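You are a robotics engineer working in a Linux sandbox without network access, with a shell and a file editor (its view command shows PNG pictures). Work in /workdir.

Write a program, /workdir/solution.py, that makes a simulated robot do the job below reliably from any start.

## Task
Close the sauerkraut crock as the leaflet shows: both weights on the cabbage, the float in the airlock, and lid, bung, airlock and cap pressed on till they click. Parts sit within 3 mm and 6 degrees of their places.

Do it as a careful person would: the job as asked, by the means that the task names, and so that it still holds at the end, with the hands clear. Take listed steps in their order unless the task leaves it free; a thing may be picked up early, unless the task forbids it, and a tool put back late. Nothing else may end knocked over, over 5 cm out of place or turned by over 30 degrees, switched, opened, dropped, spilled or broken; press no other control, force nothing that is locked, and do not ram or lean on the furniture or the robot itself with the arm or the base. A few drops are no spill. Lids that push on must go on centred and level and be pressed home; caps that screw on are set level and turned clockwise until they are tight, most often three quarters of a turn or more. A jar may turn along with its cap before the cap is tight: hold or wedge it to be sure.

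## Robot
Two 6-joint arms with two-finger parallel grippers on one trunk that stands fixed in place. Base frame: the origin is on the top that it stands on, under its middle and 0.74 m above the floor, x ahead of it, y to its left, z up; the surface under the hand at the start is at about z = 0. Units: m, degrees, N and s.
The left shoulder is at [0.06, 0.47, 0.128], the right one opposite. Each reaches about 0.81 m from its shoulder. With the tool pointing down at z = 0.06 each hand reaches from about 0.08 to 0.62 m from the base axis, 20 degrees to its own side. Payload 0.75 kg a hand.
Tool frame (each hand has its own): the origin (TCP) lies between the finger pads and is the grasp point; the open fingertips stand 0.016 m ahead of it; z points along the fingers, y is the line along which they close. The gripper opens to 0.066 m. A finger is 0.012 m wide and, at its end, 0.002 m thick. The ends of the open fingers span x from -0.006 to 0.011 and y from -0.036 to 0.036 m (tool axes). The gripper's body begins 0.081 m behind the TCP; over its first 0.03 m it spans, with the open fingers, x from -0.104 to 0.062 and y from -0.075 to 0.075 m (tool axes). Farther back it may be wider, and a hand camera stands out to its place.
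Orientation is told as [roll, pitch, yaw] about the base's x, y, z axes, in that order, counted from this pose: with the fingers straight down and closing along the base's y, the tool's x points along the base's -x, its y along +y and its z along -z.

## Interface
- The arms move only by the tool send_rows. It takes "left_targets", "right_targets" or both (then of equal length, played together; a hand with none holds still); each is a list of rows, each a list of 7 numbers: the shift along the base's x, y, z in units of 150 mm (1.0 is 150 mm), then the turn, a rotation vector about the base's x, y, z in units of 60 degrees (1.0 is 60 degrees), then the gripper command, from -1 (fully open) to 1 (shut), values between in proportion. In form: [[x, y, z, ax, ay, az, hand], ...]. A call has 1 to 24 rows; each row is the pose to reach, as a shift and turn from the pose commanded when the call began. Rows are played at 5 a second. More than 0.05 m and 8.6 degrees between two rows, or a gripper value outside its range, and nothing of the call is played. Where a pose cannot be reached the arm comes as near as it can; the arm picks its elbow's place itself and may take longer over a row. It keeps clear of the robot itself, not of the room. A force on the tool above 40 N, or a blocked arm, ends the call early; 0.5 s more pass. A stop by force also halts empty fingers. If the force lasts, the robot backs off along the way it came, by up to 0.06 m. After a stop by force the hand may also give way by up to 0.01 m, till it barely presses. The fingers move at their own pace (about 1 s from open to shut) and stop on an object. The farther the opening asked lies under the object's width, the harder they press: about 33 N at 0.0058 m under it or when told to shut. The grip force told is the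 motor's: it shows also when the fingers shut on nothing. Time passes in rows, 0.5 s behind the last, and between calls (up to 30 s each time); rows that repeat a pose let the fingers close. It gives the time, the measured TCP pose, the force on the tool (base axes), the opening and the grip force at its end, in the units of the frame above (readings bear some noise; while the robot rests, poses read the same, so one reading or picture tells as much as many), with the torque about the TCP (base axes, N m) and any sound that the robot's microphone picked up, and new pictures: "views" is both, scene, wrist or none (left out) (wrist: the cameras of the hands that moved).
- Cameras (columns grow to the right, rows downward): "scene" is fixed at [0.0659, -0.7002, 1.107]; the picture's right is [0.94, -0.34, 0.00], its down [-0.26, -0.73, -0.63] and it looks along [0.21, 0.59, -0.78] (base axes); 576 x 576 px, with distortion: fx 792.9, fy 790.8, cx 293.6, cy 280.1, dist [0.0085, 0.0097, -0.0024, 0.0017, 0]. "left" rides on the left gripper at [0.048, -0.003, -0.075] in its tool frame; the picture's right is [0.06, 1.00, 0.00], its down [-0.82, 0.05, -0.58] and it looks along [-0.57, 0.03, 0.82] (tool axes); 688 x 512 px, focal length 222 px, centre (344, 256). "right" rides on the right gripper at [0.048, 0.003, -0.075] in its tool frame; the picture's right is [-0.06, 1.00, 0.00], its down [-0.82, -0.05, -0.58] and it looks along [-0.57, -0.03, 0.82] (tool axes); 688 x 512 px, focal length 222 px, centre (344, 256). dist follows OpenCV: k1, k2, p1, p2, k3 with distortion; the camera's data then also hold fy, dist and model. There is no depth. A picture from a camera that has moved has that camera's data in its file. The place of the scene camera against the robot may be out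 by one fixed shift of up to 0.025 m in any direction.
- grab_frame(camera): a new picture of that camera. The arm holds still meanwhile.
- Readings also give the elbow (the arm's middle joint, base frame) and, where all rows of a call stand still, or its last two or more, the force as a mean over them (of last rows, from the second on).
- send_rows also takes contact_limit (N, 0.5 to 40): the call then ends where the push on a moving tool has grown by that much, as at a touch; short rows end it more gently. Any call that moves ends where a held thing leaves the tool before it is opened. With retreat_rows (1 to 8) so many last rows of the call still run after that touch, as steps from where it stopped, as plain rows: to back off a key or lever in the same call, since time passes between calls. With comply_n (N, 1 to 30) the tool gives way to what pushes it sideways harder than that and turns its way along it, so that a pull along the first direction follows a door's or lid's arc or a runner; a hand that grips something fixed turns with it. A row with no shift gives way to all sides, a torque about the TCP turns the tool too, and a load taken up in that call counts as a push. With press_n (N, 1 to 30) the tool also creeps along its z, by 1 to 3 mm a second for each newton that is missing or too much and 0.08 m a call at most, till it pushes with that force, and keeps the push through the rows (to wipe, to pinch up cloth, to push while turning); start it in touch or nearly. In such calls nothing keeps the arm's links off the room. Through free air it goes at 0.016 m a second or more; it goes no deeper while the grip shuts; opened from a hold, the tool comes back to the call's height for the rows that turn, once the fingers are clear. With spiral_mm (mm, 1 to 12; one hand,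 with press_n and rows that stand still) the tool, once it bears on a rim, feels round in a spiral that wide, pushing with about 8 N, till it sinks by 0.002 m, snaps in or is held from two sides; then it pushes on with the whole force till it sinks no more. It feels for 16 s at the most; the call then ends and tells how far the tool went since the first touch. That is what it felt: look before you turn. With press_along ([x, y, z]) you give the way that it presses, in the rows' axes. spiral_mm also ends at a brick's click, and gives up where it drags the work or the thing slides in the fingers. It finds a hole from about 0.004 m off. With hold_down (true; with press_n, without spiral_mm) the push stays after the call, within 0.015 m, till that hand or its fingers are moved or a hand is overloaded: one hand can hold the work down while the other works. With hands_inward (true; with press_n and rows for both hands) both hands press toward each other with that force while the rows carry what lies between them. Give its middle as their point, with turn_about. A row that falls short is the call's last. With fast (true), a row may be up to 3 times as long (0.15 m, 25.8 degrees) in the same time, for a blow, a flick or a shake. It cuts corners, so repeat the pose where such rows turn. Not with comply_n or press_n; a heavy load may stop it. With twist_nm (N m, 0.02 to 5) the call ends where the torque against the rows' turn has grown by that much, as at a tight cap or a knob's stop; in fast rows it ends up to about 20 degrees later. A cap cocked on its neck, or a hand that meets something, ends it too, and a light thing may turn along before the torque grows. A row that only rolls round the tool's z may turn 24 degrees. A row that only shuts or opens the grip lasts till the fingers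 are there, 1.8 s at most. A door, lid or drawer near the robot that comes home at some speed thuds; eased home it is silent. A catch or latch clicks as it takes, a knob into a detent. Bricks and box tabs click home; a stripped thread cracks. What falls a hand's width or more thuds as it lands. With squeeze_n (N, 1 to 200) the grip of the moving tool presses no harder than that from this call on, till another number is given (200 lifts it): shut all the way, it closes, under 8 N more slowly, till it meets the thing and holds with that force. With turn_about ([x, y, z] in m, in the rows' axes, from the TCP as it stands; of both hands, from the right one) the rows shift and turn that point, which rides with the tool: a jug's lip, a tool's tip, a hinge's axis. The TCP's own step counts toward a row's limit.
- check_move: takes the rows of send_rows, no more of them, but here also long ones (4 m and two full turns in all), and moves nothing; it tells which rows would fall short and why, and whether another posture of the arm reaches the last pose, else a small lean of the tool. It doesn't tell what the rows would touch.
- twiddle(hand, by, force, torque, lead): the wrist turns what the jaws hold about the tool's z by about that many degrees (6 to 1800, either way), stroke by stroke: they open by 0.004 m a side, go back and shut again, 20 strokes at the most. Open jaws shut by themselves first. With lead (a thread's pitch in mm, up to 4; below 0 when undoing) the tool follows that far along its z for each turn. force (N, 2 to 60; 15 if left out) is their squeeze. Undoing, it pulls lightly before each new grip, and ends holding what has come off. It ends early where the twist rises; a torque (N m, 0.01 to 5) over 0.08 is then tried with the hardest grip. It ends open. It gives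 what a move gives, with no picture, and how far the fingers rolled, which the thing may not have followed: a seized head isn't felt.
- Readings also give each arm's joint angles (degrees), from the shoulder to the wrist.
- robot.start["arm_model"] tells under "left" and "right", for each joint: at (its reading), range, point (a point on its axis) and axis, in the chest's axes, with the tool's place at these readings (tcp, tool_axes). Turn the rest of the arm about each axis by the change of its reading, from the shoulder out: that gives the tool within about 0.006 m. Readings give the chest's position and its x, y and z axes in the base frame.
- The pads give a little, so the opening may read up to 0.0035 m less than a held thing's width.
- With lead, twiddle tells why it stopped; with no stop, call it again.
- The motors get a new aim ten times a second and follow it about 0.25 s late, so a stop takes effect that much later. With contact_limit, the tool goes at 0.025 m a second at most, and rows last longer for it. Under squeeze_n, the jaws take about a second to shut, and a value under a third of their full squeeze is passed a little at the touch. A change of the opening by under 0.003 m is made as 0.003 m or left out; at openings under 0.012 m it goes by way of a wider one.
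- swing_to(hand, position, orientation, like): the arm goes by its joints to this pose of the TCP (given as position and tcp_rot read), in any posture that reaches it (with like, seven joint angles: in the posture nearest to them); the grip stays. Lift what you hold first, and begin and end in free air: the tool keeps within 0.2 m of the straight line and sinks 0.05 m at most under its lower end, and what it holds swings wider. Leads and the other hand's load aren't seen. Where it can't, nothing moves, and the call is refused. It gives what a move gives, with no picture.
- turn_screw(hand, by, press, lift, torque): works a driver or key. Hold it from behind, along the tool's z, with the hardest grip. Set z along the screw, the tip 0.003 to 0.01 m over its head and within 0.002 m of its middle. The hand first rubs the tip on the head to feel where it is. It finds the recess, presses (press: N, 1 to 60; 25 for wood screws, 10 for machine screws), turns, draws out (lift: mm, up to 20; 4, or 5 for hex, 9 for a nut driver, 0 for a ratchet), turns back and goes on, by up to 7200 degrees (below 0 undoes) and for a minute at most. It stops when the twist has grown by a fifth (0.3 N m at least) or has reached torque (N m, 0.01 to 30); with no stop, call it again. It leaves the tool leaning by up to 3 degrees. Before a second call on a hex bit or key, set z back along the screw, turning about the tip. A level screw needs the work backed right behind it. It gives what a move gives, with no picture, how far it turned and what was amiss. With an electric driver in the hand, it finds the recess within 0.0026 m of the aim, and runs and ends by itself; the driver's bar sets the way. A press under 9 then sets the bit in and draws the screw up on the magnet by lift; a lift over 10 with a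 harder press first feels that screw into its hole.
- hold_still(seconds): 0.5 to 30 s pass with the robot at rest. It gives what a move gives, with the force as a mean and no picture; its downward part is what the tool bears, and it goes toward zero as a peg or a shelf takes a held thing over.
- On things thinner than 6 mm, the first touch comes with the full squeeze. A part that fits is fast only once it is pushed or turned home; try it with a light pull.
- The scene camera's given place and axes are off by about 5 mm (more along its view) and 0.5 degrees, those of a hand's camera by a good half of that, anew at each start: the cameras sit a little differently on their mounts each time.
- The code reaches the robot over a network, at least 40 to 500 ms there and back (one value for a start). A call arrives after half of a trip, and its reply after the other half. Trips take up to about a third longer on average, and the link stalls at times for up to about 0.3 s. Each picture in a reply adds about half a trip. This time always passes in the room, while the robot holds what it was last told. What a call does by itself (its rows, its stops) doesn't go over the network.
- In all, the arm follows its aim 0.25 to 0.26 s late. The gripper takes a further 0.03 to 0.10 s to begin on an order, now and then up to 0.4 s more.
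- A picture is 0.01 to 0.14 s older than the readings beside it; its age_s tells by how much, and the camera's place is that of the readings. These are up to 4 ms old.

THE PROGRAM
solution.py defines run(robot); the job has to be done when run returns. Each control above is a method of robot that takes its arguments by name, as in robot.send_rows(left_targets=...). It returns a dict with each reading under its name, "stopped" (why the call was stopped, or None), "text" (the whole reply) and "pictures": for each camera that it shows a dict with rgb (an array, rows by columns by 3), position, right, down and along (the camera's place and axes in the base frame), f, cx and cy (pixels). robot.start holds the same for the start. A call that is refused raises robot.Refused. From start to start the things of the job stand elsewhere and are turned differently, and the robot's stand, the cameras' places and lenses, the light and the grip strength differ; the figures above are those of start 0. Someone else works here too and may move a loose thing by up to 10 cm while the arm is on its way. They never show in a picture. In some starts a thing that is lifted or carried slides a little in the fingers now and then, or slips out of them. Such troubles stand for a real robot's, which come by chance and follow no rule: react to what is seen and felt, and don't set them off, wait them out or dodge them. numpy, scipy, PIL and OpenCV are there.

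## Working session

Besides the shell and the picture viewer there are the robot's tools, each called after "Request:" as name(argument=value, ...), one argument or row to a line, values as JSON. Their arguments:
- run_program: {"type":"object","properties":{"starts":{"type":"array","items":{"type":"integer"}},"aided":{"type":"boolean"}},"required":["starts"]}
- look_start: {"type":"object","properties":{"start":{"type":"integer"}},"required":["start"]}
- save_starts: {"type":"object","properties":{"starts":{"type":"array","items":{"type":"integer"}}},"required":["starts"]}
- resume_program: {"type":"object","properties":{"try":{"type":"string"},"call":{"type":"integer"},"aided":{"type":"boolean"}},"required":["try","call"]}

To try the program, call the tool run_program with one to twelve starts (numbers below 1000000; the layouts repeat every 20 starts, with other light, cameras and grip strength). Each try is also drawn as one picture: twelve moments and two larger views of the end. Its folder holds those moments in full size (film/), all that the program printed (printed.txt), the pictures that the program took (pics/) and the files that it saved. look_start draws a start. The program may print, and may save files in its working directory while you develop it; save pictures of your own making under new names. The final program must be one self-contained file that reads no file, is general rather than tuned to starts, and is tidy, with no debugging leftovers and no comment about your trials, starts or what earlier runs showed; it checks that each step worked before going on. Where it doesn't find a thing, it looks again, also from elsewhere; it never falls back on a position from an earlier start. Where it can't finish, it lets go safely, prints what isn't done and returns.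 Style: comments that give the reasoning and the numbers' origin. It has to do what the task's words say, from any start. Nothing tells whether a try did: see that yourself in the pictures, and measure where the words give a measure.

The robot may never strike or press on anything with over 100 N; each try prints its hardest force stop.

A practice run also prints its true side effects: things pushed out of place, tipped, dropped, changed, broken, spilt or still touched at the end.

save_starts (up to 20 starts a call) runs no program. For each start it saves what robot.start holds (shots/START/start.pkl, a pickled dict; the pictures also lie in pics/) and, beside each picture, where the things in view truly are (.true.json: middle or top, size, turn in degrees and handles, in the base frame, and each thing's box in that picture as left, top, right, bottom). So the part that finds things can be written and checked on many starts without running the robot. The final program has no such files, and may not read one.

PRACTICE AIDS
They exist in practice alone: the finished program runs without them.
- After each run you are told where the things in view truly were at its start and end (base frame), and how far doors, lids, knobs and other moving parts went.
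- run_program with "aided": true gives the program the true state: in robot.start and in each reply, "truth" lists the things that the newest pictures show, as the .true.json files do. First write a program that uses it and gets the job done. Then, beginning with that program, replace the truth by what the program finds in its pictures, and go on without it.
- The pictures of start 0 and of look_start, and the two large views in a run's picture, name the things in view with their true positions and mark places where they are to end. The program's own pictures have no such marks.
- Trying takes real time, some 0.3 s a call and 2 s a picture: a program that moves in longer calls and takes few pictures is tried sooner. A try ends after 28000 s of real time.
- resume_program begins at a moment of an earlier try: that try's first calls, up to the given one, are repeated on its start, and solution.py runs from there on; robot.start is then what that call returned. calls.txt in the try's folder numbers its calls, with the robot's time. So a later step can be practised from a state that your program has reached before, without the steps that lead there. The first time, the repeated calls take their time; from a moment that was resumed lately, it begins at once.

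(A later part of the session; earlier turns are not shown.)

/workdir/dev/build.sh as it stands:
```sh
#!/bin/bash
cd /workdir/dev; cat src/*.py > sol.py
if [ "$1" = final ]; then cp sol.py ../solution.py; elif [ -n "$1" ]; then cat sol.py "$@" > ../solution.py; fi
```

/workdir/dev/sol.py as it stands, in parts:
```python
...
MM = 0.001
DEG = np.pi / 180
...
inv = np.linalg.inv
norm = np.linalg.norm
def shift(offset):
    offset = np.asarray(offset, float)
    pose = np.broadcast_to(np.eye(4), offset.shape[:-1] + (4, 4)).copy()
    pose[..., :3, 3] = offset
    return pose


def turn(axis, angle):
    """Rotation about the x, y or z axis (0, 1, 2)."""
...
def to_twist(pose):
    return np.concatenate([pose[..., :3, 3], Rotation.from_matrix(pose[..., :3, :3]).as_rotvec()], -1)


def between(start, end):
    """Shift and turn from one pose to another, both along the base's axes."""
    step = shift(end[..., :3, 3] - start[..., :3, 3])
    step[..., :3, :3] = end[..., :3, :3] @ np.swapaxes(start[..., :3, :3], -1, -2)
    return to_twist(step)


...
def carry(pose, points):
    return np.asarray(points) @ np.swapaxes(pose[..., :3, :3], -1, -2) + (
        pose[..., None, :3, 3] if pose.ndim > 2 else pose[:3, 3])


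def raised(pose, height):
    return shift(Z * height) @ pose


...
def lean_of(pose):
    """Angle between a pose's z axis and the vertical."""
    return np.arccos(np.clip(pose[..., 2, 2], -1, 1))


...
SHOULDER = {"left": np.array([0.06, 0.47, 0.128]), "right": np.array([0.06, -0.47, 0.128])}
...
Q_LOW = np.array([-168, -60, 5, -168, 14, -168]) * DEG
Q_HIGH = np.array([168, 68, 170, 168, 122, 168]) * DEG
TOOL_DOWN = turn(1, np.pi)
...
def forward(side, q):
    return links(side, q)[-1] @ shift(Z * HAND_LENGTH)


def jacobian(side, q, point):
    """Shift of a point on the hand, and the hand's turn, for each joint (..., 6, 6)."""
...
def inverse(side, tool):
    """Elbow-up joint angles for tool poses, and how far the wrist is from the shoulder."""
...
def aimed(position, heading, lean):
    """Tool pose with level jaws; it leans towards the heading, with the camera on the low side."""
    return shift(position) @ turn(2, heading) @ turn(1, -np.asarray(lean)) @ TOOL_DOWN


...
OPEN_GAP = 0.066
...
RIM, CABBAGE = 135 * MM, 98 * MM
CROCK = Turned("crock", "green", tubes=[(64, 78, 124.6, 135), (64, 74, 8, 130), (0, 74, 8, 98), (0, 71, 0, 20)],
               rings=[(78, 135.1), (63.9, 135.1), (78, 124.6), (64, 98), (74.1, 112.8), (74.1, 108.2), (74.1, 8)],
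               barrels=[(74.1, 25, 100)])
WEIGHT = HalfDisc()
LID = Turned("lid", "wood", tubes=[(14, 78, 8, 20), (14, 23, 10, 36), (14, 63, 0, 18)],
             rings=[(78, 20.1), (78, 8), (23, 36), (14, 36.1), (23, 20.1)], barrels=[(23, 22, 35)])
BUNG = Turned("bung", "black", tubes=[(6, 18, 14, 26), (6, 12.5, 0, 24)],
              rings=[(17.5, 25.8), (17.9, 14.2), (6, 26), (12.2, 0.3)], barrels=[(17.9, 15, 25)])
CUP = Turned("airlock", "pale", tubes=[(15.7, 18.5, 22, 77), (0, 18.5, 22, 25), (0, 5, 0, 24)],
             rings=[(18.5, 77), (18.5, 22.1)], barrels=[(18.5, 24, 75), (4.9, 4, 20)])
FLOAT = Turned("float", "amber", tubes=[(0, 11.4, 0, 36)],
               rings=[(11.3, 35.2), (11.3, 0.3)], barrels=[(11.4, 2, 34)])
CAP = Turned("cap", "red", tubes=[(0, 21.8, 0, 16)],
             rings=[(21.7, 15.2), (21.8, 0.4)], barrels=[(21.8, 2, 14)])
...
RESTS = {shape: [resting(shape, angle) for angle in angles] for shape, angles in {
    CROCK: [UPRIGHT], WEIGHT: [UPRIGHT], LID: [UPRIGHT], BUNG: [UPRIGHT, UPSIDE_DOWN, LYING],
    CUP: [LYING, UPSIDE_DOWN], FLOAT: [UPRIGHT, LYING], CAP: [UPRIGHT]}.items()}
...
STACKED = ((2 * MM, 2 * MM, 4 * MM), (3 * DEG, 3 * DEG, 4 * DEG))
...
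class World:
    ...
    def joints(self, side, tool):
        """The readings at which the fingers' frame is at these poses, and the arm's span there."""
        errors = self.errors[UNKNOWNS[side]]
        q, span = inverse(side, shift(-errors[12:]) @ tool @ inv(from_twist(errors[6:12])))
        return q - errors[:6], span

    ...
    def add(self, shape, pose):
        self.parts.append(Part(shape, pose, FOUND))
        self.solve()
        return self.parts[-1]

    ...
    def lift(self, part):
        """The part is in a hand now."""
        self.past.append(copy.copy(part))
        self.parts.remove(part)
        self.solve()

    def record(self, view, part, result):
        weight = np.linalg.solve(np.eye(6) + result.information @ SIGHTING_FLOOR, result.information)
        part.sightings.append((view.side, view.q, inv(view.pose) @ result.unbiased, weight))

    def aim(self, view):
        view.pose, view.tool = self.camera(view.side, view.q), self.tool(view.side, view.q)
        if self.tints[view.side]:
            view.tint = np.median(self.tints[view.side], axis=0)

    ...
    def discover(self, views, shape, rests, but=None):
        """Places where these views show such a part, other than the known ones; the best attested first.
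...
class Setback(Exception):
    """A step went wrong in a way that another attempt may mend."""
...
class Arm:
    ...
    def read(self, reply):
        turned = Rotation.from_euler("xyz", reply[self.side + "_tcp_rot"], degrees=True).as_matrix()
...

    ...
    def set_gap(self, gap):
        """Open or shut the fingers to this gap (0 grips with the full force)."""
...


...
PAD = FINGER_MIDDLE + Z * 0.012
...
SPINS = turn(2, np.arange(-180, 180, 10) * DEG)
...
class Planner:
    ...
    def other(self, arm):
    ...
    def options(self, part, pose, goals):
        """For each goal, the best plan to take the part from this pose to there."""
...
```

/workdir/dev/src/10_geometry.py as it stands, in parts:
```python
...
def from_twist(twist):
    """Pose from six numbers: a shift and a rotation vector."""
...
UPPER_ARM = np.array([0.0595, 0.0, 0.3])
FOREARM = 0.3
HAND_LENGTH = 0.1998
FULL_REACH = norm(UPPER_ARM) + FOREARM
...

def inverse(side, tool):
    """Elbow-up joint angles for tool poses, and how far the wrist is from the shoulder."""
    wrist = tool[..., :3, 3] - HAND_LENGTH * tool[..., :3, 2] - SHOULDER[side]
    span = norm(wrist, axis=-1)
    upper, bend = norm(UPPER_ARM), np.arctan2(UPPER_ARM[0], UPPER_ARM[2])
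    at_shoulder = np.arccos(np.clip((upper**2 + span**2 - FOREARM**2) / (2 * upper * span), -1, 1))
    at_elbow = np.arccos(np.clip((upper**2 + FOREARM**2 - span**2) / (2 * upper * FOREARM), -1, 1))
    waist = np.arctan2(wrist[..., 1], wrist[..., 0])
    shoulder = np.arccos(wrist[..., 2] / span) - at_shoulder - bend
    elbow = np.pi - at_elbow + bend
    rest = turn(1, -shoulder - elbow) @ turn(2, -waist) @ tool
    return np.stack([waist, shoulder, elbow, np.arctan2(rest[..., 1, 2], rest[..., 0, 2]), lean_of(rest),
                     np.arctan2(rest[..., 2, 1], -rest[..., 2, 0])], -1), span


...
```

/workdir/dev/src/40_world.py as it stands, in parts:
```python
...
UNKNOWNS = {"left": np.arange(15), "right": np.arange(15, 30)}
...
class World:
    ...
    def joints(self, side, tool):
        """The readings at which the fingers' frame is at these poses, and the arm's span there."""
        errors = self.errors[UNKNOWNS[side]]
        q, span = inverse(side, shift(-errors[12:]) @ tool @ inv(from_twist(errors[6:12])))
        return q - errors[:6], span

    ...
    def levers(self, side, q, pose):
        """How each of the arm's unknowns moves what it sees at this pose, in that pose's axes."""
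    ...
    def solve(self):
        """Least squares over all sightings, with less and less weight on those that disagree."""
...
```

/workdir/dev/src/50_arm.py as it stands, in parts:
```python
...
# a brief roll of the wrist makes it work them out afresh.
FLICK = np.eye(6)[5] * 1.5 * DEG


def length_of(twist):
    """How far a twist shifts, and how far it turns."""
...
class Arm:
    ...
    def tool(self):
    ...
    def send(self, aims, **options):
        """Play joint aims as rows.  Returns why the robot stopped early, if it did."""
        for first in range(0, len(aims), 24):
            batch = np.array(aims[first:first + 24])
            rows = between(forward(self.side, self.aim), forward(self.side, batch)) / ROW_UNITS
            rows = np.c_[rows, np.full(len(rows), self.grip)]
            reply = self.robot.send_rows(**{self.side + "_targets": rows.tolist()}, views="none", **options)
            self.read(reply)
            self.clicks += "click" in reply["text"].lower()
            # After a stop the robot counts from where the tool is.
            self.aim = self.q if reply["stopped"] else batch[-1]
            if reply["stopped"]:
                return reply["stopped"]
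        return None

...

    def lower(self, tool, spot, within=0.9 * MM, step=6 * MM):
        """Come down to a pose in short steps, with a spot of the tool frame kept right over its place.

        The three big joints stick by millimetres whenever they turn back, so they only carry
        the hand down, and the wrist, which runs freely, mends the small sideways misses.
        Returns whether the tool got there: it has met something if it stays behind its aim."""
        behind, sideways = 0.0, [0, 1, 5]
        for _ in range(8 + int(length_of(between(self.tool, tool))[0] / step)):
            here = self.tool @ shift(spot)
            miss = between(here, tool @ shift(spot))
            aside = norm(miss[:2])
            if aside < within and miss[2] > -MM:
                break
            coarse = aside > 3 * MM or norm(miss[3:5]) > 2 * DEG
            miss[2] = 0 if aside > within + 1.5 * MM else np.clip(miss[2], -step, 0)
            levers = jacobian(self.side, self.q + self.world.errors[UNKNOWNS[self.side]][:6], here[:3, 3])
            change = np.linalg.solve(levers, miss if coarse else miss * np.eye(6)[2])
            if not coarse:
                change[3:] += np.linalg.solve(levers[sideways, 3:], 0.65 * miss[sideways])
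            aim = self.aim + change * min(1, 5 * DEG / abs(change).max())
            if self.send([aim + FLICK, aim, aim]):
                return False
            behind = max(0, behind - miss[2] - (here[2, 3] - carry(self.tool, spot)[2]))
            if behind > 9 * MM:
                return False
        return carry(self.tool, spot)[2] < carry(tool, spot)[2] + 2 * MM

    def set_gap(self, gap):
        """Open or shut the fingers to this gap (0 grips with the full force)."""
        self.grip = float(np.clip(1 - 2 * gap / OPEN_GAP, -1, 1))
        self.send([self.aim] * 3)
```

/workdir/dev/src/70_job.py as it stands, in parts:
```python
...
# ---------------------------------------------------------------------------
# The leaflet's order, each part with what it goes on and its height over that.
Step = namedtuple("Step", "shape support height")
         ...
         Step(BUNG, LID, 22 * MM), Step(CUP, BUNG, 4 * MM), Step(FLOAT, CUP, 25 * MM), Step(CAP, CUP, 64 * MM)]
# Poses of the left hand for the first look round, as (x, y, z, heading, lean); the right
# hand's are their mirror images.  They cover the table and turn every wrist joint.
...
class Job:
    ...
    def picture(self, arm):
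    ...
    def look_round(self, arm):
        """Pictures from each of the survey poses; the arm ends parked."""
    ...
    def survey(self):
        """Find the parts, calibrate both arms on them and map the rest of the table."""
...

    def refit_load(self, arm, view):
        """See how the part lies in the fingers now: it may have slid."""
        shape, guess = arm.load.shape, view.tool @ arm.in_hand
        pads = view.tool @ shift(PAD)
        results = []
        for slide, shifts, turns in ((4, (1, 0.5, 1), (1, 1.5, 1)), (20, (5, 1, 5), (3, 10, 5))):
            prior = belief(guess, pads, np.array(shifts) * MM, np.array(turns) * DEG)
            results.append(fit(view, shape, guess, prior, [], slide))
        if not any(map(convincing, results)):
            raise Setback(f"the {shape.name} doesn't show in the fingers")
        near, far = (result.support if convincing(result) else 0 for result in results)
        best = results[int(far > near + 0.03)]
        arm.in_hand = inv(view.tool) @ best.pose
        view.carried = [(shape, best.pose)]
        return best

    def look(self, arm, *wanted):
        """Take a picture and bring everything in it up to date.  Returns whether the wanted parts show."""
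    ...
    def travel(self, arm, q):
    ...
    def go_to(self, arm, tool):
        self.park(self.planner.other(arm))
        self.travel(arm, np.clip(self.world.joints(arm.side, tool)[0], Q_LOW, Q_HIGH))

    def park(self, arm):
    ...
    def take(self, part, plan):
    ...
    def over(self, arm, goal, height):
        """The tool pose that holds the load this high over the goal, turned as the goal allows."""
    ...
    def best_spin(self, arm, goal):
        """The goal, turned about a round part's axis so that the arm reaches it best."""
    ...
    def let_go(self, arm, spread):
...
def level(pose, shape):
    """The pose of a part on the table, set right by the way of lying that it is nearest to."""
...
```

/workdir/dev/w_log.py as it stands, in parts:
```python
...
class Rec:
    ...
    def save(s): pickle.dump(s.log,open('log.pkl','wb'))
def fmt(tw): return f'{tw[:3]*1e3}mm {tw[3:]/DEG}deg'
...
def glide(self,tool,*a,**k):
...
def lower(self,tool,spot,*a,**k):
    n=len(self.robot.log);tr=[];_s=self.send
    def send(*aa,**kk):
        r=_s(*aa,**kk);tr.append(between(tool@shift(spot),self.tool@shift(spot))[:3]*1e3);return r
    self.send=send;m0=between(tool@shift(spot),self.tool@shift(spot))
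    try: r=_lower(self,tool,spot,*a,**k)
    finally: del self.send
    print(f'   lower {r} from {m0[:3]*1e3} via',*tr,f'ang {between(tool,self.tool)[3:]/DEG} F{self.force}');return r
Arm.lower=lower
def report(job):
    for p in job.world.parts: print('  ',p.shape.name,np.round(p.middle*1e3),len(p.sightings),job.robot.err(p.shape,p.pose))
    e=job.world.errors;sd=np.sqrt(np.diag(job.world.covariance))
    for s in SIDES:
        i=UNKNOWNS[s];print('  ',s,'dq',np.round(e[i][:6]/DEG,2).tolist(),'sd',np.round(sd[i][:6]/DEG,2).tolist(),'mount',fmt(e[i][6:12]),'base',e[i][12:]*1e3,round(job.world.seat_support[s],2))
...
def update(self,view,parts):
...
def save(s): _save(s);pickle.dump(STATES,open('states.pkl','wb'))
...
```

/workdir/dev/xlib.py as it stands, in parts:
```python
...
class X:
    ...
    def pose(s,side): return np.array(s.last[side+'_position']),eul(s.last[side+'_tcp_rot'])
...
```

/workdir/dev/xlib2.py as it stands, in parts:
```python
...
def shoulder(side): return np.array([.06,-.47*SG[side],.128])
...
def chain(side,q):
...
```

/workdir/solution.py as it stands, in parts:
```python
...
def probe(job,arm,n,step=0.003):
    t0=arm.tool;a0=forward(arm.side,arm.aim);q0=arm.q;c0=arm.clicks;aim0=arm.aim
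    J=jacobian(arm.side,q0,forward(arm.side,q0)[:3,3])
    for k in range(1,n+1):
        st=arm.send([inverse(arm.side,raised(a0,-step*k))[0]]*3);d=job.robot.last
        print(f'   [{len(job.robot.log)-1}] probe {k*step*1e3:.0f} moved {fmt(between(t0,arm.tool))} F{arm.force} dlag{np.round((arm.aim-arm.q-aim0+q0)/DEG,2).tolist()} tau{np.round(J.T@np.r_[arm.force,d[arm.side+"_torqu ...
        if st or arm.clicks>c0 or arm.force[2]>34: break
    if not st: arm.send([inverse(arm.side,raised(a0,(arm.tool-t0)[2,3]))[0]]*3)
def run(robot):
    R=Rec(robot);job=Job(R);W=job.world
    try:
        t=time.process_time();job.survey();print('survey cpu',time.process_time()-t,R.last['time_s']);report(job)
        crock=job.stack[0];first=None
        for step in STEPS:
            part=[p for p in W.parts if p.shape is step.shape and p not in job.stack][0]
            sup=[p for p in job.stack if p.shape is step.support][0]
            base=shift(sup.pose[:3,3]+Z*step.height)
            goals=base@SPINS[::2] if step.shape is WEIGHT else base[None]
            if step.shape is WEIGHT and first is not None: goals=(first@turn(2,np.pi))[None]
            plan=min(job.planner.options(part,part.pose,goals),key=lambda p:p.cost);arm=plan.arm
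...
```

View /workdir/tmp/m.png

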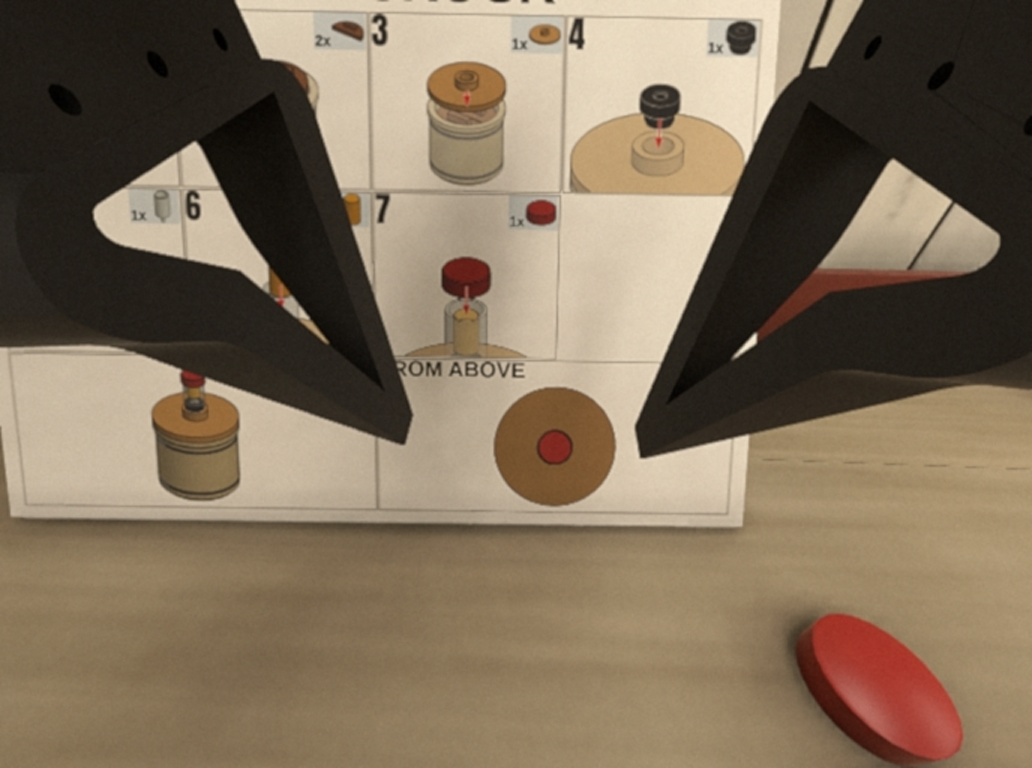

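```bash
cd /workdir/dev; cat > w_e3.py <<'E'

GOOD_SUPPORT=0.42
def probe(job,arm,n,step=0.003):
    t0=arm.tool;a0=forward(arm.side,arm.aim);q0=arm.q;c0=arm.clicks;aim0=arm.aim
    J=jacobian(arm.side,q0,forward(arm.side,q0)[:3,3])
    for k in range(1,n+1):
        st=arm.send([inverse(arm.side,raised(a0,-step*k))[0]]*3);d=job.robot.last
        print(f'   [{len(job.robot.log)-1}] probe {k*step*1e3:.0f} moved {fmt(between(t0,arm.tool))} F{arm.force} dlag{np.round((arm.aim-arm.q-aim0+q0)/DEG,2).tolist()} tau{np.round(J.T@np.r_[arm.force,d[arm.side+"_torque"]],2).tolist()} gap {arm.gap*1e3:.1f}')
        if st or arm.clicks>c0 or arm.force[2]>34: break
    if not st: arm.send([inverse(arm.side,raised(a0,(arm.tool-t0)[2,3]))[0]]*3)
def run(robot):
    R=Rec(robot);job=Job(R);W=job.world
    try:
        t=time.process_time();job.survey();print('survey cpu',time.process_time()-t,R.last['time_s']);report(job)
        crock=job.stack[0];first=None
        for step in STEPS:
            sup=[p for p in job.stack if p.shape is step.support][0]
            base=shift(carry(sup.pose,Z*step.mouth)-Z*step.depth)
            goals=base@SPINS[::2] if step.shape is WEIGHT else base[None]
            if step.shape is WEIGHT and first is not None: goals=(first@turn(2,np.pi))[None]
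            for att in range(3):
                part=[p for p in W.parts if p.shape is step.shape and p not in job.stack][0]
                plan=min(job.planner.options(part,part.pose,goals),key=lambda p:p.cost);arm=plan.arm
                print('==',step.shape.name,arm.side,plan.cost,lean_of(plan.grasp@TOOL_DOWN)/DEG)
                try: job.take(part,plan);break
                except Setback as e:
                    print(e);arm.set_gap(OPEN_GAP);job.search(part.shape,part.middle,part);report(job)
            if step.shape is WEIGHT: first=plan.goal
            goal=job.best_spin(arm,plan.goal);rel=inv(base)@goal
            G=lambda dy=0:shift(carry(sup.pose,Z*step.mouth)-Z*step.depth)@rel@shift(Y*dy)
            hs={WEIGHT:((.07,-.008),(.043,-.008),(.02,-.008),(.019,.001),(0,0)),LID:((.045,0),(.014,0),(0,0)),BUNG:((.05,0),(.019,0),(0,0)),CUP:((.055,0),(.027,0),(0,0)),FLOAT:((.085,0),(.057,0),(.033,0)),CAP:((.045,0),(.018,0),(0,0))}[step.shape]
            job.go_to(arm,job.over(arm,G(hs[0][1]),hs[0][0]));job.look(arm,sup)
            for h,dy in hs[1:]:
                arm.lower(job.over(arm,G(dy),h),arm.in_hand[:3,3])
                job.look(arm,sup)
            if step.shape not in(FLOAT,WEIGHT): probe(job,arm,22);job.look(arm,sup)
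            part=arm.load;job.let_go(arm,STACKED);job.stack.append(part)
            arm.glide(raised(arm.tool,.04));job.look(arm,sup,part)
            print('   rel',fmt(to_twist(inv(shift(sup.pose[:3,3]))@part.pose)))
        for a in job.arms: job.park(a);job.look(a)
        report(job)
    except Exception: print(traceback.format_exc())
    finally: R.save()
E
python3 - <<'E'
p='/workdir/dev/src/70_job.py';s=open(p).read()
a=s.index("# The leaflet's order");b=s.index("# Poses of the left hand")
s=s[:a]+'''# The leaflet's order: each part, what it goes on, the height of that one's mouth
# and how far below the mouth the part's lower end comes to sit.
Step = namedtuple("Step", "shape support mouth depth")
STEPS = [Step(WEIGHT, CROCK, RIM, RIM - CABBAGE), Step(WEIGHT, CROCK, RIM, RIM - CABBAGE),
         Step(LID, CROCK, RIM, 8 * MM), Step(BUNG, LID, 36 * MM, 14 * MM), Step(CUP, BUNG, 26 * MM, 22 * MM),
         Step(FLOAT, CUP, 77 * MM, 52 * MM), Step(CAP, CUP, 77 * MM, 13 * MM)]
'''+s[b:]
s=s.replace('''    def refit_load(self''','''    def lookouts(self, arm, place):
        """Joint angles from which this hand's camera sees a place and its surroundings."""
        way = (place - SHOULDER[arm.side])[:2]
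        position = np.r_[SHOULDER[arm.side][:2] + way * np.clip(norm(way), 0.25, 0.44) / norm(way), 0.27]
        lean = np.clip(2 * (norm(way) - 0.4), 0, 0.5)
        poses = [aimed(position, np.arctan2(way[1], way[0]), lean) @ turn(2, roll * DEG) for roll in (-50, 50)]
        return np.clip(self.world.joints(arm.side, np.array(poses))[0], Q_LOW, Q_HIGH)

    def search(self, shape, near, part=None):
        """Find a part afresh: around the given place first, then all over the table."""
        world, views = self.world, []
        if part:
            world.lift(part)
        arms = sorted(self.arms, key=lambda arm: norm(near - SHOULDER[arm.side]))
        for arm, thorough in itertools.chain.from_iterable(zip(arms, [k] * 2) for k in (False, True)):
            self.park(self.planner.other(arm))
            if thorough:
                views += self.look_round(arm)
            else:
                for q in self.lookouts(arm, near):
                    self.travel(arm, q)
                    views.append(self.picture(arm))
            for place in world.discover(views, shape, RESTS[shape])[:1]:
                if place[0][0] > 1.5:
                    found = world.add(shape, level(place[0][2].pose, shape))
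                    world.record(place[0][1], found, place[0][2])
                    for view in views:
                        world.aim(view)
                        world.update(view, [found])
                    return found
        raise Setback(f"the {shape.name} is nowhere to be seen")

    def refit_load(self''')
open(p,'w').write(s)
E
./build.sh w_log.py w_e3.py
```

```text
(no output)
```

Request:
run_program(
  starts=[4],
  aided=true,
)

```text
start 4: the program ran to its end; ended at 303 s after 184 calls; force stops 0; side effects: kraut lid is still touched; picture: runs/011_start4/film.png
truly, at the start (base frame, m): sauerkraut crock middle [0.33, 0.027, 0.068], turned 93.0 degrees; crock weight middle [0.255, 0.352, 0.016], turned -55.0 degrees; crock weight middle [0.343, 0.228, 0.016], turned -10.0 degrees; airlock float middle [0.476, 0.177, 0.018], turned 129.0 degrees; crock lid middle [0.236, -0.205, 0.018], turned -124.0 degrees; rubber bung middle [0.174, -0.002, 0.013], turned 107.0 degrees; airlock cup middle [0.434, -0.35, 0.019], turned -71.0 degrees; airlock cap middle [0.481, 0.024, 0.008], turned 81.0 degrees; leaflet middle [0.635, 0.276, 0.133], turned -91.0 degrees; mason jar middle [0.65, -0.34, 0.063], turned -99.0 degrees
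truly, at the end (base frame, m): sauerkraut crock middle [0.33, 0.028, 0.068], turned 93.0 degrees; crock weight middle [0.34, -0.002, 0.114], turned -160.0 degrees; crock weight middle [0.319, 0.058, 0.114], turned 20.0 degrees; crock lid middle [0.33, 0.028, 0.145], turned -127.0 degrees; rubber bung middle [0.174, -0.002, 0.013], turned 107.0 degrees; airlock cup middle [0.434, -0.35, 0.019], turned -71.0 degrees; airlock cap middle [0.481, 0.024, 0.008], turned 81.0 degrees; leaflet middle [0.635, 0.276, 0.133], turned -91.0 degrees
[ 3.  -1.6  0.4]deg F[-1.8 -2.6 17. ] dlag[0.03, 2.99, 0.18, -0.14, 0.23, 0.41] tau[0.15, -9.49, -5.52, 0.01, -0.47, 0.04] gap 45.1
  [176] send_rows: None ['heard: snap']
   [176] probe 36 moved [ 0.  -0.  -2.7]mm [ 2.9 -1.5  0.3]deg F[-3.  -6.3 19.3] dlag[0.08, 3.14, 0.39, -0.23, -0.22, 0.42] tau[-0.09, -10.85, -5.52, 0.01, 0.16, -0.05] gap 45.1
   [177] probe 39 moved [ 0.  -0.  -2.8]mm [ 3.1 -1.7  0.3]deg F[-3.7 -6.3 21.7] dlag[0.04, 3.38, 0.51, -0.1, -0.39, 0.32] tau[0.21, -12.12, -6.26, 0.01, 0.14, -0.05] gap 45.1
   [178] probe 42 moved [ 0.1 -0.  -2.9]mm [ 3.2 -1.8  0.3]deg F[-4.  -6.9 25.1] dlag[0.05, 3.61, 0.63, -0.11, -0.54, 0.33] tau[0.21, -14.06, -7.4, 0.03, 0.01, -0.04] gap 45.1
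   [179] probe 45 moved [ 0.1  0.1 -2.9]mm [ 3.6 -2.   0.3]deg F[-4.6 -6.4 25.7] dlag[0.04, 3.97, 0.51, -0.11, -0.38, 0.33] tau[0.66, -14.36, -7.62, 0.11, -0.03, -0.07] gap 45.1
   [180] probe 48 moved [ 0.1  0.1 -2.9]mm [ 3.8 -2.1  0.3]deg F[-5.3 -8.6 28. ] dlag[0.04, 4.22, 0.62, -0.12, -0.54, 0.34] tau[0.41, -15.68, -7.96, 0.07, 0.28, -0.05] gap 45.1
   [181] probe 51 moved [ 0.1  0.1 -2.9]mm [ 4.  -2.1  0.4]deg F[ -5.6 -10.9  31.2] dlag[0.06, 4.48, 0.71, -0.19, -0.69, 0.49] tau[-0.06, -17.61, -8.76, -0.06, 0.42, -0.04] gap 45.1
   [182] probe 54 moved [ 0.1  0.2 -2.9]mm [ 4.1 -2.2  0.4]deg F[ -6.9 -11.2  33.2] dlag[0.06, 4.72, 0.84, -0.19, -0.86, 0.49] tau[0.54, -18.7, -9.26, 0.13, 0.5, -0.07] gap 45.1
   [183] probe 57 moved [ 0.2  0.3 -3. ]mm [ 4.4 -2.4  0.4]deg F[ -7.5 -12.8  35.4] dlag[0.07, 5.02, 0.84, -0.2, -0.86, 0.5] tau[0.43, -20.01, -9.75, 0.09, 0.65, -0.07] gap 45.1
Traceback (most recent call last):
  File "solution.py", line 1393, in run
    if step.shape not in(FLOAT,WEIGHT): probe(job,arm,22);job.look(arm,sup)
                                        ~~~~~^^^^^^^^^^^^
  File "solution.py", line 1367, in probe
    if not st: arm.send([inverse(arm.side,raised(a0,(arm.tool-t0)[2,3]))[0]]*3)
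               ~~~~~~~~^^^^^^^^^^^^^^^^^^^^^^^^^^^^^^^^^^^^^^^^^^^^^^^^^^^^^^^^
  File "solution.py", line 883, in send
    reply = self.robot.send_rows(**{self.side + "_targets": rows.tolist()}, views="none", **options)
  File "solution.py", line 1306, in f
    rep=getattr(s.r,name)(**kw);s.rec(name,kw,rep);return rep
Refused: row 1 steps farther than a row can; nothing moved
```

```bash
cd /workdir/dev; awk '/== weight/{n++} n>=2' ../runs/011*/printed.txt | cut -c1-260
```

```text
== weight left 3.7322631880428894 19.999999999999993
[79] t161 look l True gap 35.4 | weight err[ 2.7 -0.  -0.9] tilt 0.8/0
   glide x1 miss [-0.7 -0.6  0.8]mm [ 0.2 -0.1 -0. ]deg F[ 0.2 -1.9  2.2]
[81] t163 look l True gap 35.4 | weight err[ 3.8 -0.5 -0.7] tilt 0.6/0
   lower True from [-2.2 -0.5 25.1] via [-0.8 -0.3 16.7] [-0.7  0.9  6.7] [-0.2  0.3  0.5] ang [ 0.7 -1.8  0. ] F[-0.9  0.3  3.6]
[86] t169 look l True gap 13.6 | held weight err[ 3.5 -1.4  0.1] tilt 2.0/0 sup 0.72 slid [ 0.5 -0.2  1.6]mm [-1.  -1.1  1.1]deg
   glide x1 miss [ 0.5 -0.8 -0.9]mm [ 0.  0. -0.]deg F[-0.6 -0.2 -6.5]
[88] t172 look l True gap 13.6 | held weight err[ 3.2 -1.3  0.9] tilt 2.4/0 sup 0.77 slid [ 0.  -0.1  0.2]mm [-0.4 -0.   0.1]deg
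[91] t180 look l True gap 13.6 | crock err[ 0.4 -2.4 -0.1] tilt 0.1/0 | held weight err[ 0.9 -2.3  0.4] tilt 1.9/1 sup 0.71 slid [-0.   0.   0.1]mm [0.4 0.3 0. ]deg
   lower True from [ 1.1 -2.4 18.4] via [ 2.  -2.2 18.8] [-0.4 -0.1 16.9] [ 0.7 -0.8  3.3] [-0.1 -0.1 -0.4] ang [1.3 1.1 0.3] F[  5.7 -14.1   0.8]
[96] t186 look l True gap 13.6 | crock err[ 0.4 -2.5 -0.1] tilt 0.1/0 | held weight err[ 1.4 -2.2  0.8] tilt 1.2/0 sup 0.71 slid [-0.   0.1 -0.1]mm [ 0.5  0.1 -0.1]deg
   lower True from [-0.1 -0.2 22.7] via [-0.3  1.  17.6] [-1.1  0.4 12.1] [-0.5  0.6  5.1] [-0.5 -0.2 -0.4] ang [ 0.4  0.4 -0.1] F[  5.6 -13.2  -0.4]
[101] t192 look l True gap 13.6 | crock err[ 0.3 -2.6 -0.1] tilt 0.1/0 | held weight err[ 0.7 -3.2 -0.2] tilt 0.7/1 sup 0.70 slid [-0.2 -0.  -0.2]mm [-0.1  0.1 -0.1]deg
   lower False from [-3.5  8.4  0.5] via [-0.4  2.7 10.3] ang [-0.6 -0.3  0.4] F[-2.4  7.4 -3.9]
[103] t193 look l True gap 13.6 | crock err[ 0.3 -2.6 -0.1] tilt 0.1/0 | held weight err[ 0.3 -3.4  0.5] tilt 0.8/2 sup 0.83 slid [ 0.   0.1 -0.1]mm [ 0.1  0.2 -0.2]deg
   lower True from [-0.5  1.9 29.4] via [ 0.6 -1.2 26.2] [ 0.5 -1.8 20.2] [ 0.1  0.5 12.3] [-0.7  0.1  6. ] [-0.1  0.6  1.4] [ 0.  -0.2  1.3] [ 0.1 -0.6  1.1] [ 0.1 -0.7  1.1] [-0.   0.1  0.7] ang [-0.9 -0.8  0.1] F[-1.1  2.3  2.8]
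[113] t205 look l True gap 13.6 | crock err[ 0.3 -2.7 -0.1] tilt 0.1/0 | held weight err[ 1.  -3.1 -0.1] tilt 1.3/3 sup 0.47 slid [-0.2 -0.1  0.1]mm [-0.  -1.2 -0.4]deg
   glide x1 miss [ 1.3 -1.2 -3.3]mm [-0.3 -0.4 -0. ]deg F[-4.3  9.3 -3.1]
[116] t209 look l True gap 21.4 | crock err[ 0.5 -2.6 -0.1] tilt 0.1/0 | weight err[ 0.2 -3.  -0.9] tilt 1.2/0
   rel [-0.6 -0.  96.7]mm [   0.6   -1.5 -160.6]deg
== lid right 0.9738417578460937 19.999999999999993
[120] t220 look r True gap 66.0 | lid err[-1.3 -2.1  0.2] tilt 0.1/0
   glide x1 miss [-1.3 -0.6  0.7]mm [-0.2 -0.2  0. ]deg F[-0.5  1.5  2.8]
[122] t223 look r True gap 66.0 | lid err[-1.3 -2.1  0.2] tilt 0.0/0
   lower True from [-1.1 -0.4 25.4] via [-0.4  0.1 16.9] [-0.  -0.6  7.3] [ 0.4 -0.6  0. ] ang [ 0.2 -0.4 -0.5] F[0.5 1.1 3.1]
[127] t229 look r True gap 45.3 | held lid err[-1.9 -2.6  0.2] tilt 0.1/0 sup 0.93 slid [ 0.2 -0.5 -0.3]mm [-0.  -0.1 -0. ]deg
   glide x1 miss [-0.7 -1.2 -3.6]mm [-0.3  0.2 -0. ]deg F[ 0.3  0.  -6.7]
[129] t232 look r True gap 45.3 | held lid err[-1.5 -2.  -0.4] tilt 0.1/0 sup 0.89 slid [0. 0. 0.]mm [ 0.1 -0.1  0. ]deg
  [130] send_rows: None ['right hand out of reach, approached as far as the arm can: row 20 (row 20: the arm is stretched; short by 0.01 m and 0.0 degrees)']
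[132] t239 look r False gap 45.3 | crock err[ 0.5 -2.7 -0.1] tilt 0.0/0 | held lid err[-0.4 -2.7 -0. ] tilt 1.2/1 sup 0.97 slid [-0. -0. -0.]mm [-0.1  0.  -0. ]deg
   lower False from [-11.  -24.3  94.6] via [ -7.4 -17.4 103.1] [ -4.9 -11.9 102.4] [ -2.9  -6.5 102.5] [ -0.2  -1.  101.7] [ 1.8  3.  83.4] [-0.1  0.6 83.7] [-0.4 -0.7 78.1] [-1.8 -2.2 73.4] [ 0.2  0.9 72.9] [-0.2 -0.3 66. ] [ 0.5  0.  59.6] [-0.7  0.2 54.1] 
[148] t258 look r False gap 45.3 | crock err[ 0.5 -2.7 -0.1] tilt 0.0/0 | held lid err[ 0.6 -3.   0.3] tilt 0.8/1 sup 0.92 slid [ 0. -0. -0.]mm [-0. -0.  0.]deg
   lower False from [-1.8 -0.1 64.9] via [ 0.   2.1 54.5] [ 0.2  0.6 45.6] [ 0.3  0.3 39.8] [-0.4 -0.2 32.1] [ 0.4 -0.3 26.6] [-0.7 -1.7 19.7] [ 0.4 -0.  14.6] [ 0.1  0.1 11.6] [-0.4 -0.5  1.8] [-0.5 -0.5  2. ] [-0.4 -0.7  2.1] [-0.1  0.1  2.2] [ 0.3 -0.2  1.3
[164] t278 look r False gap 45.3 | crock err[ 0.5 -2.7 -0.1] tilt 0.0/0 | held lid err[ 0.5 -2.7  0.7] tilt 0.2/0 sup 0.88 slid [-0.5 -0.6 -0. ]mm [-1.3  0.9 -0. ]deg
   [165] probe 3 moved [ 0.  -0.1 -0.1]mm [ 0.3 -0.2  0.1]deg F[3.6 9.1 4.5] dlag[0.01, 0.35, -0.11, 0.01, 0.17, 0.13] tau[0.55, -2.02, -3.51, 0.03, -2.02, 0.02] gap 45.3
   [166] probe 6 moved [ 0.  -0.1 -0.1]mm [ 0.6 -0.4  0.2]deg F[3.4 7.4 6.3] dlag[0.02, 0.61, -0.05, -0.05, 0.14, 0.27] tau[0.22, -3.0, -3.76, -0.11, -1.76, -0.02] gap 45.3
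   [167] probe 9 moved [-0.1 -0.1 -0.3]mm [ 0.8 -0.5  0.2]deg F[2.6 6.9 6.9] dlag[0.01, 0.81, 0.11, -0.05, -0.03, 0.26] tau[0.5, -3.44, -3.89, -0.04, -1.72, -0.03] gap 45.3
   [168] probe 12 moved [-0.1  0.  -0.3]mm [ 1.  -0.6  0.2]deg F[2.2 3.9 8.3] dlag[0.01, 1.06, 0.2, -0.05, -0.06, 0.26] tau[-0.08, -4.32, -3.82, -0.18, -1.27, -0.04] gap 45.3
   [169] probe 15 moved [-0.1  0.1 -0.5]mm [ 1.4 -0.8  0.2]deg F[ 1.9  1.7 10.4] dlag[0.01, 1.39, 0.1, -0.05, 0.11, 0.25] tau[-0.53, -5.56, -4.16, -0.28, -1.01, -0.01] gap 45.3
   [170] probe 18 moved [-0.1  0.1 -0.5]mm [ 1.6 -0.9  0.2]deg F[ 0.4  2.2 11.3] dlag[0.01, 1.6, 0.28, -0.05, -0.07, 0.26] tau[0.39, -6.09, -4.46, 0.03, -1.04, -0.03] gap 45.3
   [171] probe 21 moved [-0.2 -0.1 -0.7]mm [ 2.  -1.1  0.2]deg F[ 0.1  1.5 12. ] dlag[0.01, 2.06, -0.06, -0.06, 0.3, 0.26] tau[0.28, -6.56, -4.62, -0.01, -1.01, 0.03] gap 45.3
   [172] probe 24 moved [-0.1  0.  -0.7]mm [ 2.3 -1.3  0.3]deg F[-0.2  0.1 14.2] dlag[0.03, 2.32, 0.01, -0.13, 0.28, 0.41] tau[0.1, -7.85, -5.16, -0.09, -0.9, -0.01] gap 45.3
   [173] probe 27 moved [-0.1  0.  -0.8]mm [ 2.5 -1.4  0.4]deg F[ 0.7  0.  15.8] dlag[0.04, 2.6, 0.01, -0.13, 0.29, 0.41] tau[-0.36, -8.73, -5.82, -0.24, -1.08, -0.03] gap 45.3
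   [174] probe 30 moved [ 0.   0.2 -1.1]mm [ 2.7 -1.5  0.4]deg F[-1.4 -2.3 16.5] dlag[0.04, 2.78, 0.19, -0.14, 0.13, 0.42] tau[0.08, -9.3, -5.53, -0.06, -0.62, -0.02] gap 45.3
   [175] probe 33 moved [ 0.1  0.5 -1.9]mm [ 3.  -1.6  0.4]deg F[-1.8 -2.6 17. ] dlag[0.03, 2.99, 0.18, -0.14, 0.23, 0.41] tau[0.15, -9.49, -5.52, 0.01, -0.47, 0.04] gap 45.1
  [176] send_rows: None ['heard: snap']
   [176] probe 36 moved [ 0.  -0.  -2.7]mm [ 2.9 -1.5  0.3]deg F[-3.  -6.3 19.3] dlag[0.08, 3.14, 0.39, -0.23, -0.22, 0.42] tau[-0.09, -10.85, -5.52, 0.01, 0.16, -0.05] gap 45.1
   [177] probe 39 moved [ 0.  -0.  -2.8]mm [ 3.1 -1.7  0.3]deg F[-3.7 -6.3 21.7] dlag[0.04, 3.38, 0.51, -0.1, -0.39, 0.32] tau[0.21, -12.12, -6.26, 0.01, 0.14, -0.05] gap 45.1
   [178] probe 42 moved [ 0.1 -0.  -2.9]mm [ 3.2 -1.8  0.3]deg F[-4.  -6.9 25.1] dlag[0.05, 3.61, 0.63, -0.11, -0.54, 0.33] tau[0.21, -14.06, -7.4, 0.03, 0.01, -0.04] gap 45.1
   [179] probe 45 moved [ 0.1  0.1 -2.9]mm [ 3.6 -2.   0.3]deg F[-4.6 -6.4 25.7] dlag[0.04, 3.97, 0.51, -0.11, -0.38, 0.33] tau[0.66, -14.36, -7.62, 0.11, -0.03, -0.07] gap 45.1
   [180] probe 48 moved [ 0.1  0.1 -2.9]mm [ 3.8 -2.1  0.3]deg F[-5.3 -8.6 28. ] dlag[0.04, 4.22, 0.62, -0.12, -0.54, 0.34] tau[0.41, -15.68, -7.96, 0.07, 0.28, -0.05] gap 45.1
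   [181] probe 51 moved [ 0.1  0.1 -2.9]mm [ 4.  -2.1  0.4]deg F[ -5.6 -10.9  31.2] dlag[0.06, 4.48, 0.71, -0.19, -0.69, 0.49] tau[-0.06, -17.61, -8.76, -0.06, 0.42, -0.04] gap 45.1
   [182] probe 54 moved [ 0.1  0.2 -2.9]mm [ 4.1 -2.2  0.4]deg F[ -6.9 -11.2  33.2] dlag[0.06, 4.72, 0.84, -0.19, -0.86, 0.49] tau[0.54, -18.7, -9.26, 0.13, 0.5, -0.07] gap 45.1
   [183] probe 57 moved [ 0.2  0.3 -3. ]mm [ 4.4 -2.4  0.4]deg F[ -7.5 -12.8  35.4] dlag[0.07, 5.02, 0.84, -0.2, -0.86, 0.5] tau[0.43, -20.01, -9.75, 0.09, 0.65, -0.07] gap 45.1
Traceback (most recent call last):
  File "solution.py", line 1393, in run
    if step.shape not in(FLOAT,WEIGHT): probe(job,arm,22);job.look(arm,sup)
                                        ~~~~~^^^^^^^^^^^^
  File "solution.py", line 1367, in probe
    if not st: arm.send([inverse(arm.side,raised(a0,(arm.tool-t0)[2,3]))[0]]*3)
               ~~~~~~~~^^^^^^^^^^^^^^^^^^^^^^^^^^^^^^^^^^^^^^^^^^^^^^^^^^^^^^^^
  File "solution.py", line 883, in send
    reply = self.robot.send_rows(**{self.side + "_targets": rows.tolist()}, views="none", **options)
  File "solution.py", line 1306, in f
    rep=getattr(s.r,name)(**kw);s.rec(name,kw,rep);return rep
Refused: row 1 steps farther than a row can; nothing moved
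```

```bash
cd /workdir/dev; python3 ov.py 011 113,132,148,164 2 0.9
```

```text
(no output)
```

View /workdir/tmp/m.png

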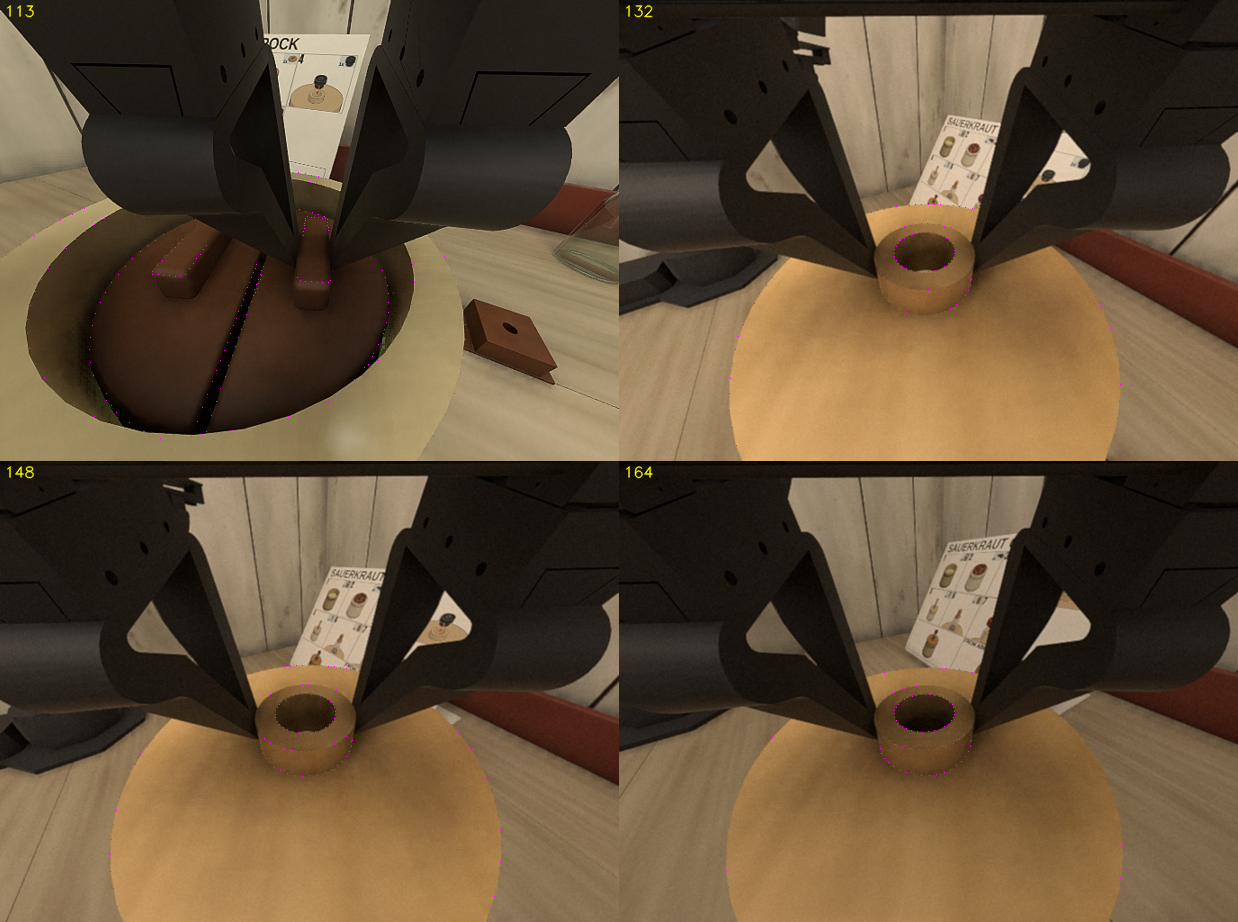

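```bash
cd /workdir/dev; python3 - <<'E'
p='src/10_geometry.py';s=open(p).read()
s=s.replace('''def inverse(side, tool):
    """Elbow-up joint angles for tool poses, and how far the wrist is from the shoulder."""
    wrist = tool[..., :3, 3] - HAND_LENGTH * tool[..., :3, 2] - SHOULDER[side]
    span = norm(wrist, axis=-1)
    upper, bend = norm(UPPER_ARM), np.arctan2(UPPER_ARM[0], UPPER_ARM[2])
    at_shoulder = np.arccos(np.clip((upper**2 + span**2 - FOREARM**2) / (2 * upper * span), -1, 1))
    at_elbow = np.arccos(np.clip((upper**2 + FOREARM**2 - span**2) / (2 * upper * FOREARM), -1, 1))
''','''def inverse(side, tool, longest=FULL_REACH):
    """Elbow-up joint angles for tool poses, and how far the wrist is from the shoulder.

    Where that is more than the longest span allowed, the wrist stops short."""
    wrist = tool[..., :3, 3] - HAND_LENGTH * tool[..., :3, 2] - SHOULDER[side]
    span = norm(wrist, axis=-1)
    upper, bend, used = norm(UPPER_ARM), np.arctan2(UPPER_ARM[0], UPPER_ARM[2]), np.minimum(span, longest)
    at_shoulder = np.arccos(np.clip((upper**2 + used**2 - FOREARM**2) / (2 * upper * used), -1, 1))
    at_elbow = np.arccos(np.clip((upper**2 + FOREARM**2 - used**2) / (2 * upper * FOREARM), -1, 1))
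''')
open(p,'w').write(s)
p='src/40_world.py';s=open(p).read()
s=s.replace('''        q, span = inverse(side, shift(-errors[12:]) @ tool @ inv(from_twist(errors[6:12])))
''','''        q, span = inverse(side, shift(-errors[12:]) @ tool @ inv(from_twist(errors[6:12])), FULL_REACH - 0.009)
''')
open(p,'w').write(s)
p='src/50_arm.py';s=open(p).read()
s=s.replace('''FLICK = np.eye(6)[5] * 1.5 * DEG
''','''FLICK = np.eye(6)[5] * 1.5 * DEG
# N m for each radian that a joint is held back from its aim, from the torque readings under a push.
STIFFNESS = np.array([43, 230, 227, 10, 37, 10])
''')
s=s.replace('''            self.clicks += "click" in reply["text"].lower()
            # After a stop the robot counts from where the tool is.
            self.aim = self.q if reply["stopped"] else batch[-1]
            if reply["stopped"]:
                return reply["stopped"]
''','''            self.clicks += "snap" in reply["text"] or "click" in reply["text"]
            stopped = reply["stopped"] or ("out of reach" in reply["text"] and "out of reach")
            # After a stop the robot counts from where the tool is.
            self.aim = self.q if stopped else batch[-1]
            if stopped:
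                return stopped
''')
a=s.index("    def lower(");b=s.index("    def set_gap")
s=s[:a]+'''    def levers(self, spot):
        return jacobian(self.side, self.q + self.world.errors[UNKNOWNS[self.side]][:6], carry(self.tool, spot))

    def lower(self, tool, spot, within=0.9 * MM, step=6 * MM):
        """Come down to a pose in short steps, with a spot of the tool frame kept right over its place.

        The three big joints stick by millimetres whenever they turn back, so they only carry
        the hand down, and the wrist, which runs freely, mends the small sideways misses.
        It ends early where the hand stays behind its aim.  Returns how high the spot still is."""
        behind, sideways = 0.0, [0, 1, 5]
        for _ in range(6 + int(length_of(between(self.tool, tool))[0] / step)):
            height = carry(self.tool, spot)[2]
            miss = between(self.tool @ shift(spot), tool @ shift(spot))
            aside = norm(miss[:2])
            if (aside < within and miss[2] > -MM) or behind > 8 * MM:
                break
            if (aside > 6 * MM or norm(miss[3:5]) > 3 * DEG) and not behind > 3 * MM:
                self.glide(raised(tool, max(-miss[2], 0)))
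                continue
            drop = 0 if aside > within + 1.5 * MM else np.clip(-miss[2], 0, step)
            change = np.linalg.solve(self.levers(spot), -drop * np.eye(6)[2])
            change[3:] += np.linalg.solve(self.levers(spot)[sideways, 3:], 0.65 * miss[sideways])
            aim = self.aim + change * min(1, 4 * DEG / abs(change).max())
            if self.send([aim + FLICK, aim, aim]):
                break
            behind = max(0, behind + drop - (height - carry(self.tool, spot)[2]))
        return carry(self.tool, spot)[2] - carry(tool, spot)[2]

    def press(self, spot, travel):
        """Push straight down at a spot, harder and harder, until something clicks.  Returns whether it did.

        Each joint's aim runs ahead by just what makes it bear its share, so the hand neither
        tips nor pushes sideways.  The push ends if the spot sinks by more than this travel."""
        clicks, start, height = self.clicks, self.aim, carry(self.tool, spot)[2]
        down = np.linalg.solve(self.levers(spot), -np.eye(6)[2])
        per_newton = -self.levers(spot)[2] / STIFFNESS
        stopped, sunk = None, 0.0
        for force in np.arange(5, 60, 4):
            aim = start + sunk * down + force * per_newton
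            stopped = self.send([(self.aim + aim) / 2, aim, aim])
            sunk = np.clip(height - carry(self.tool, spot)[2], sunk, sunk + 6 * MM)
            if stopped or self.clicks > clicks or sunk > travel:
                break
        if not stopped:
            self.send(np.linspace(self.aim, start + sunk * down, 6)[1:])
        return self.clicks > clicks

'''+s[b:]
open(p,'w').write(s)

p='src/70_job.py';s=open(p).read()
s=s.replace('''        self.travel(arm, np.clip(self.world.joints(arm.side, tool)[0], Q_LOW, Q_HIGH))
''','''        self.travel(arm, np.clip(self.world.joints(arm.side, tool)[0], Q_LOW, Q_HIGH))
''')
open(p,'w').write(s)
p='w_log.py';s=open(p).read()
s=s.replace("print(f'   lower {r} from","print(f'   lower {r*1e3:.1f} from")
s=s.replace("def report(job):","""_press=Arm.press
def press(self,spot,*a,**k):
    t0=self.tool@shift(spot);_s=self.send
    def send(*aa,**kk):
        r=_s(*aa,**kk);print(f'     press {fmt(between(t0,self.tool@shift(spot)))} F{self.force} gap {self.gap*1e3:.1f}');return r
    self.send=send
    try: return _press(self,spot,*a,**k)
    finally: del self.send
Arm.press=press
def report(job):""")
open(p,'w').write(s)
p='w_e3.py';s=open(p).read()
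a=s.index("def probe");b=s.index("def run")
s=s[:a]+s[b:]
s=s.replace("WEIGHT:((.07,-.008),(.043,-.008),(.02,-.008),(.019,.001),(0,0))","WEIGHT:((.07,-.002),(.043,-.002),(.025,-.002),(0,0))")
s=s.replace("            job.go_to(arm,job.over(arm,G(hs","""            if step.shape is LID:
                t=job.over(arm,G(),.05);side=t[:3,1]*np.sign(t[:3,1]@(arm.tool[:3,3]-t[:3,3]));job.go_to(arm,shift(side*.16)@t);job.look(arm,sup)
            job.go_to(arm,job.over(arm,G(hs""")
s=s.replace("probe(job,arm,22);","arm.press(PAD,.03);")
open(p,'w').write(s)
E
./build.sh w_log.py w_e3.py
```

```text
(no output)
```

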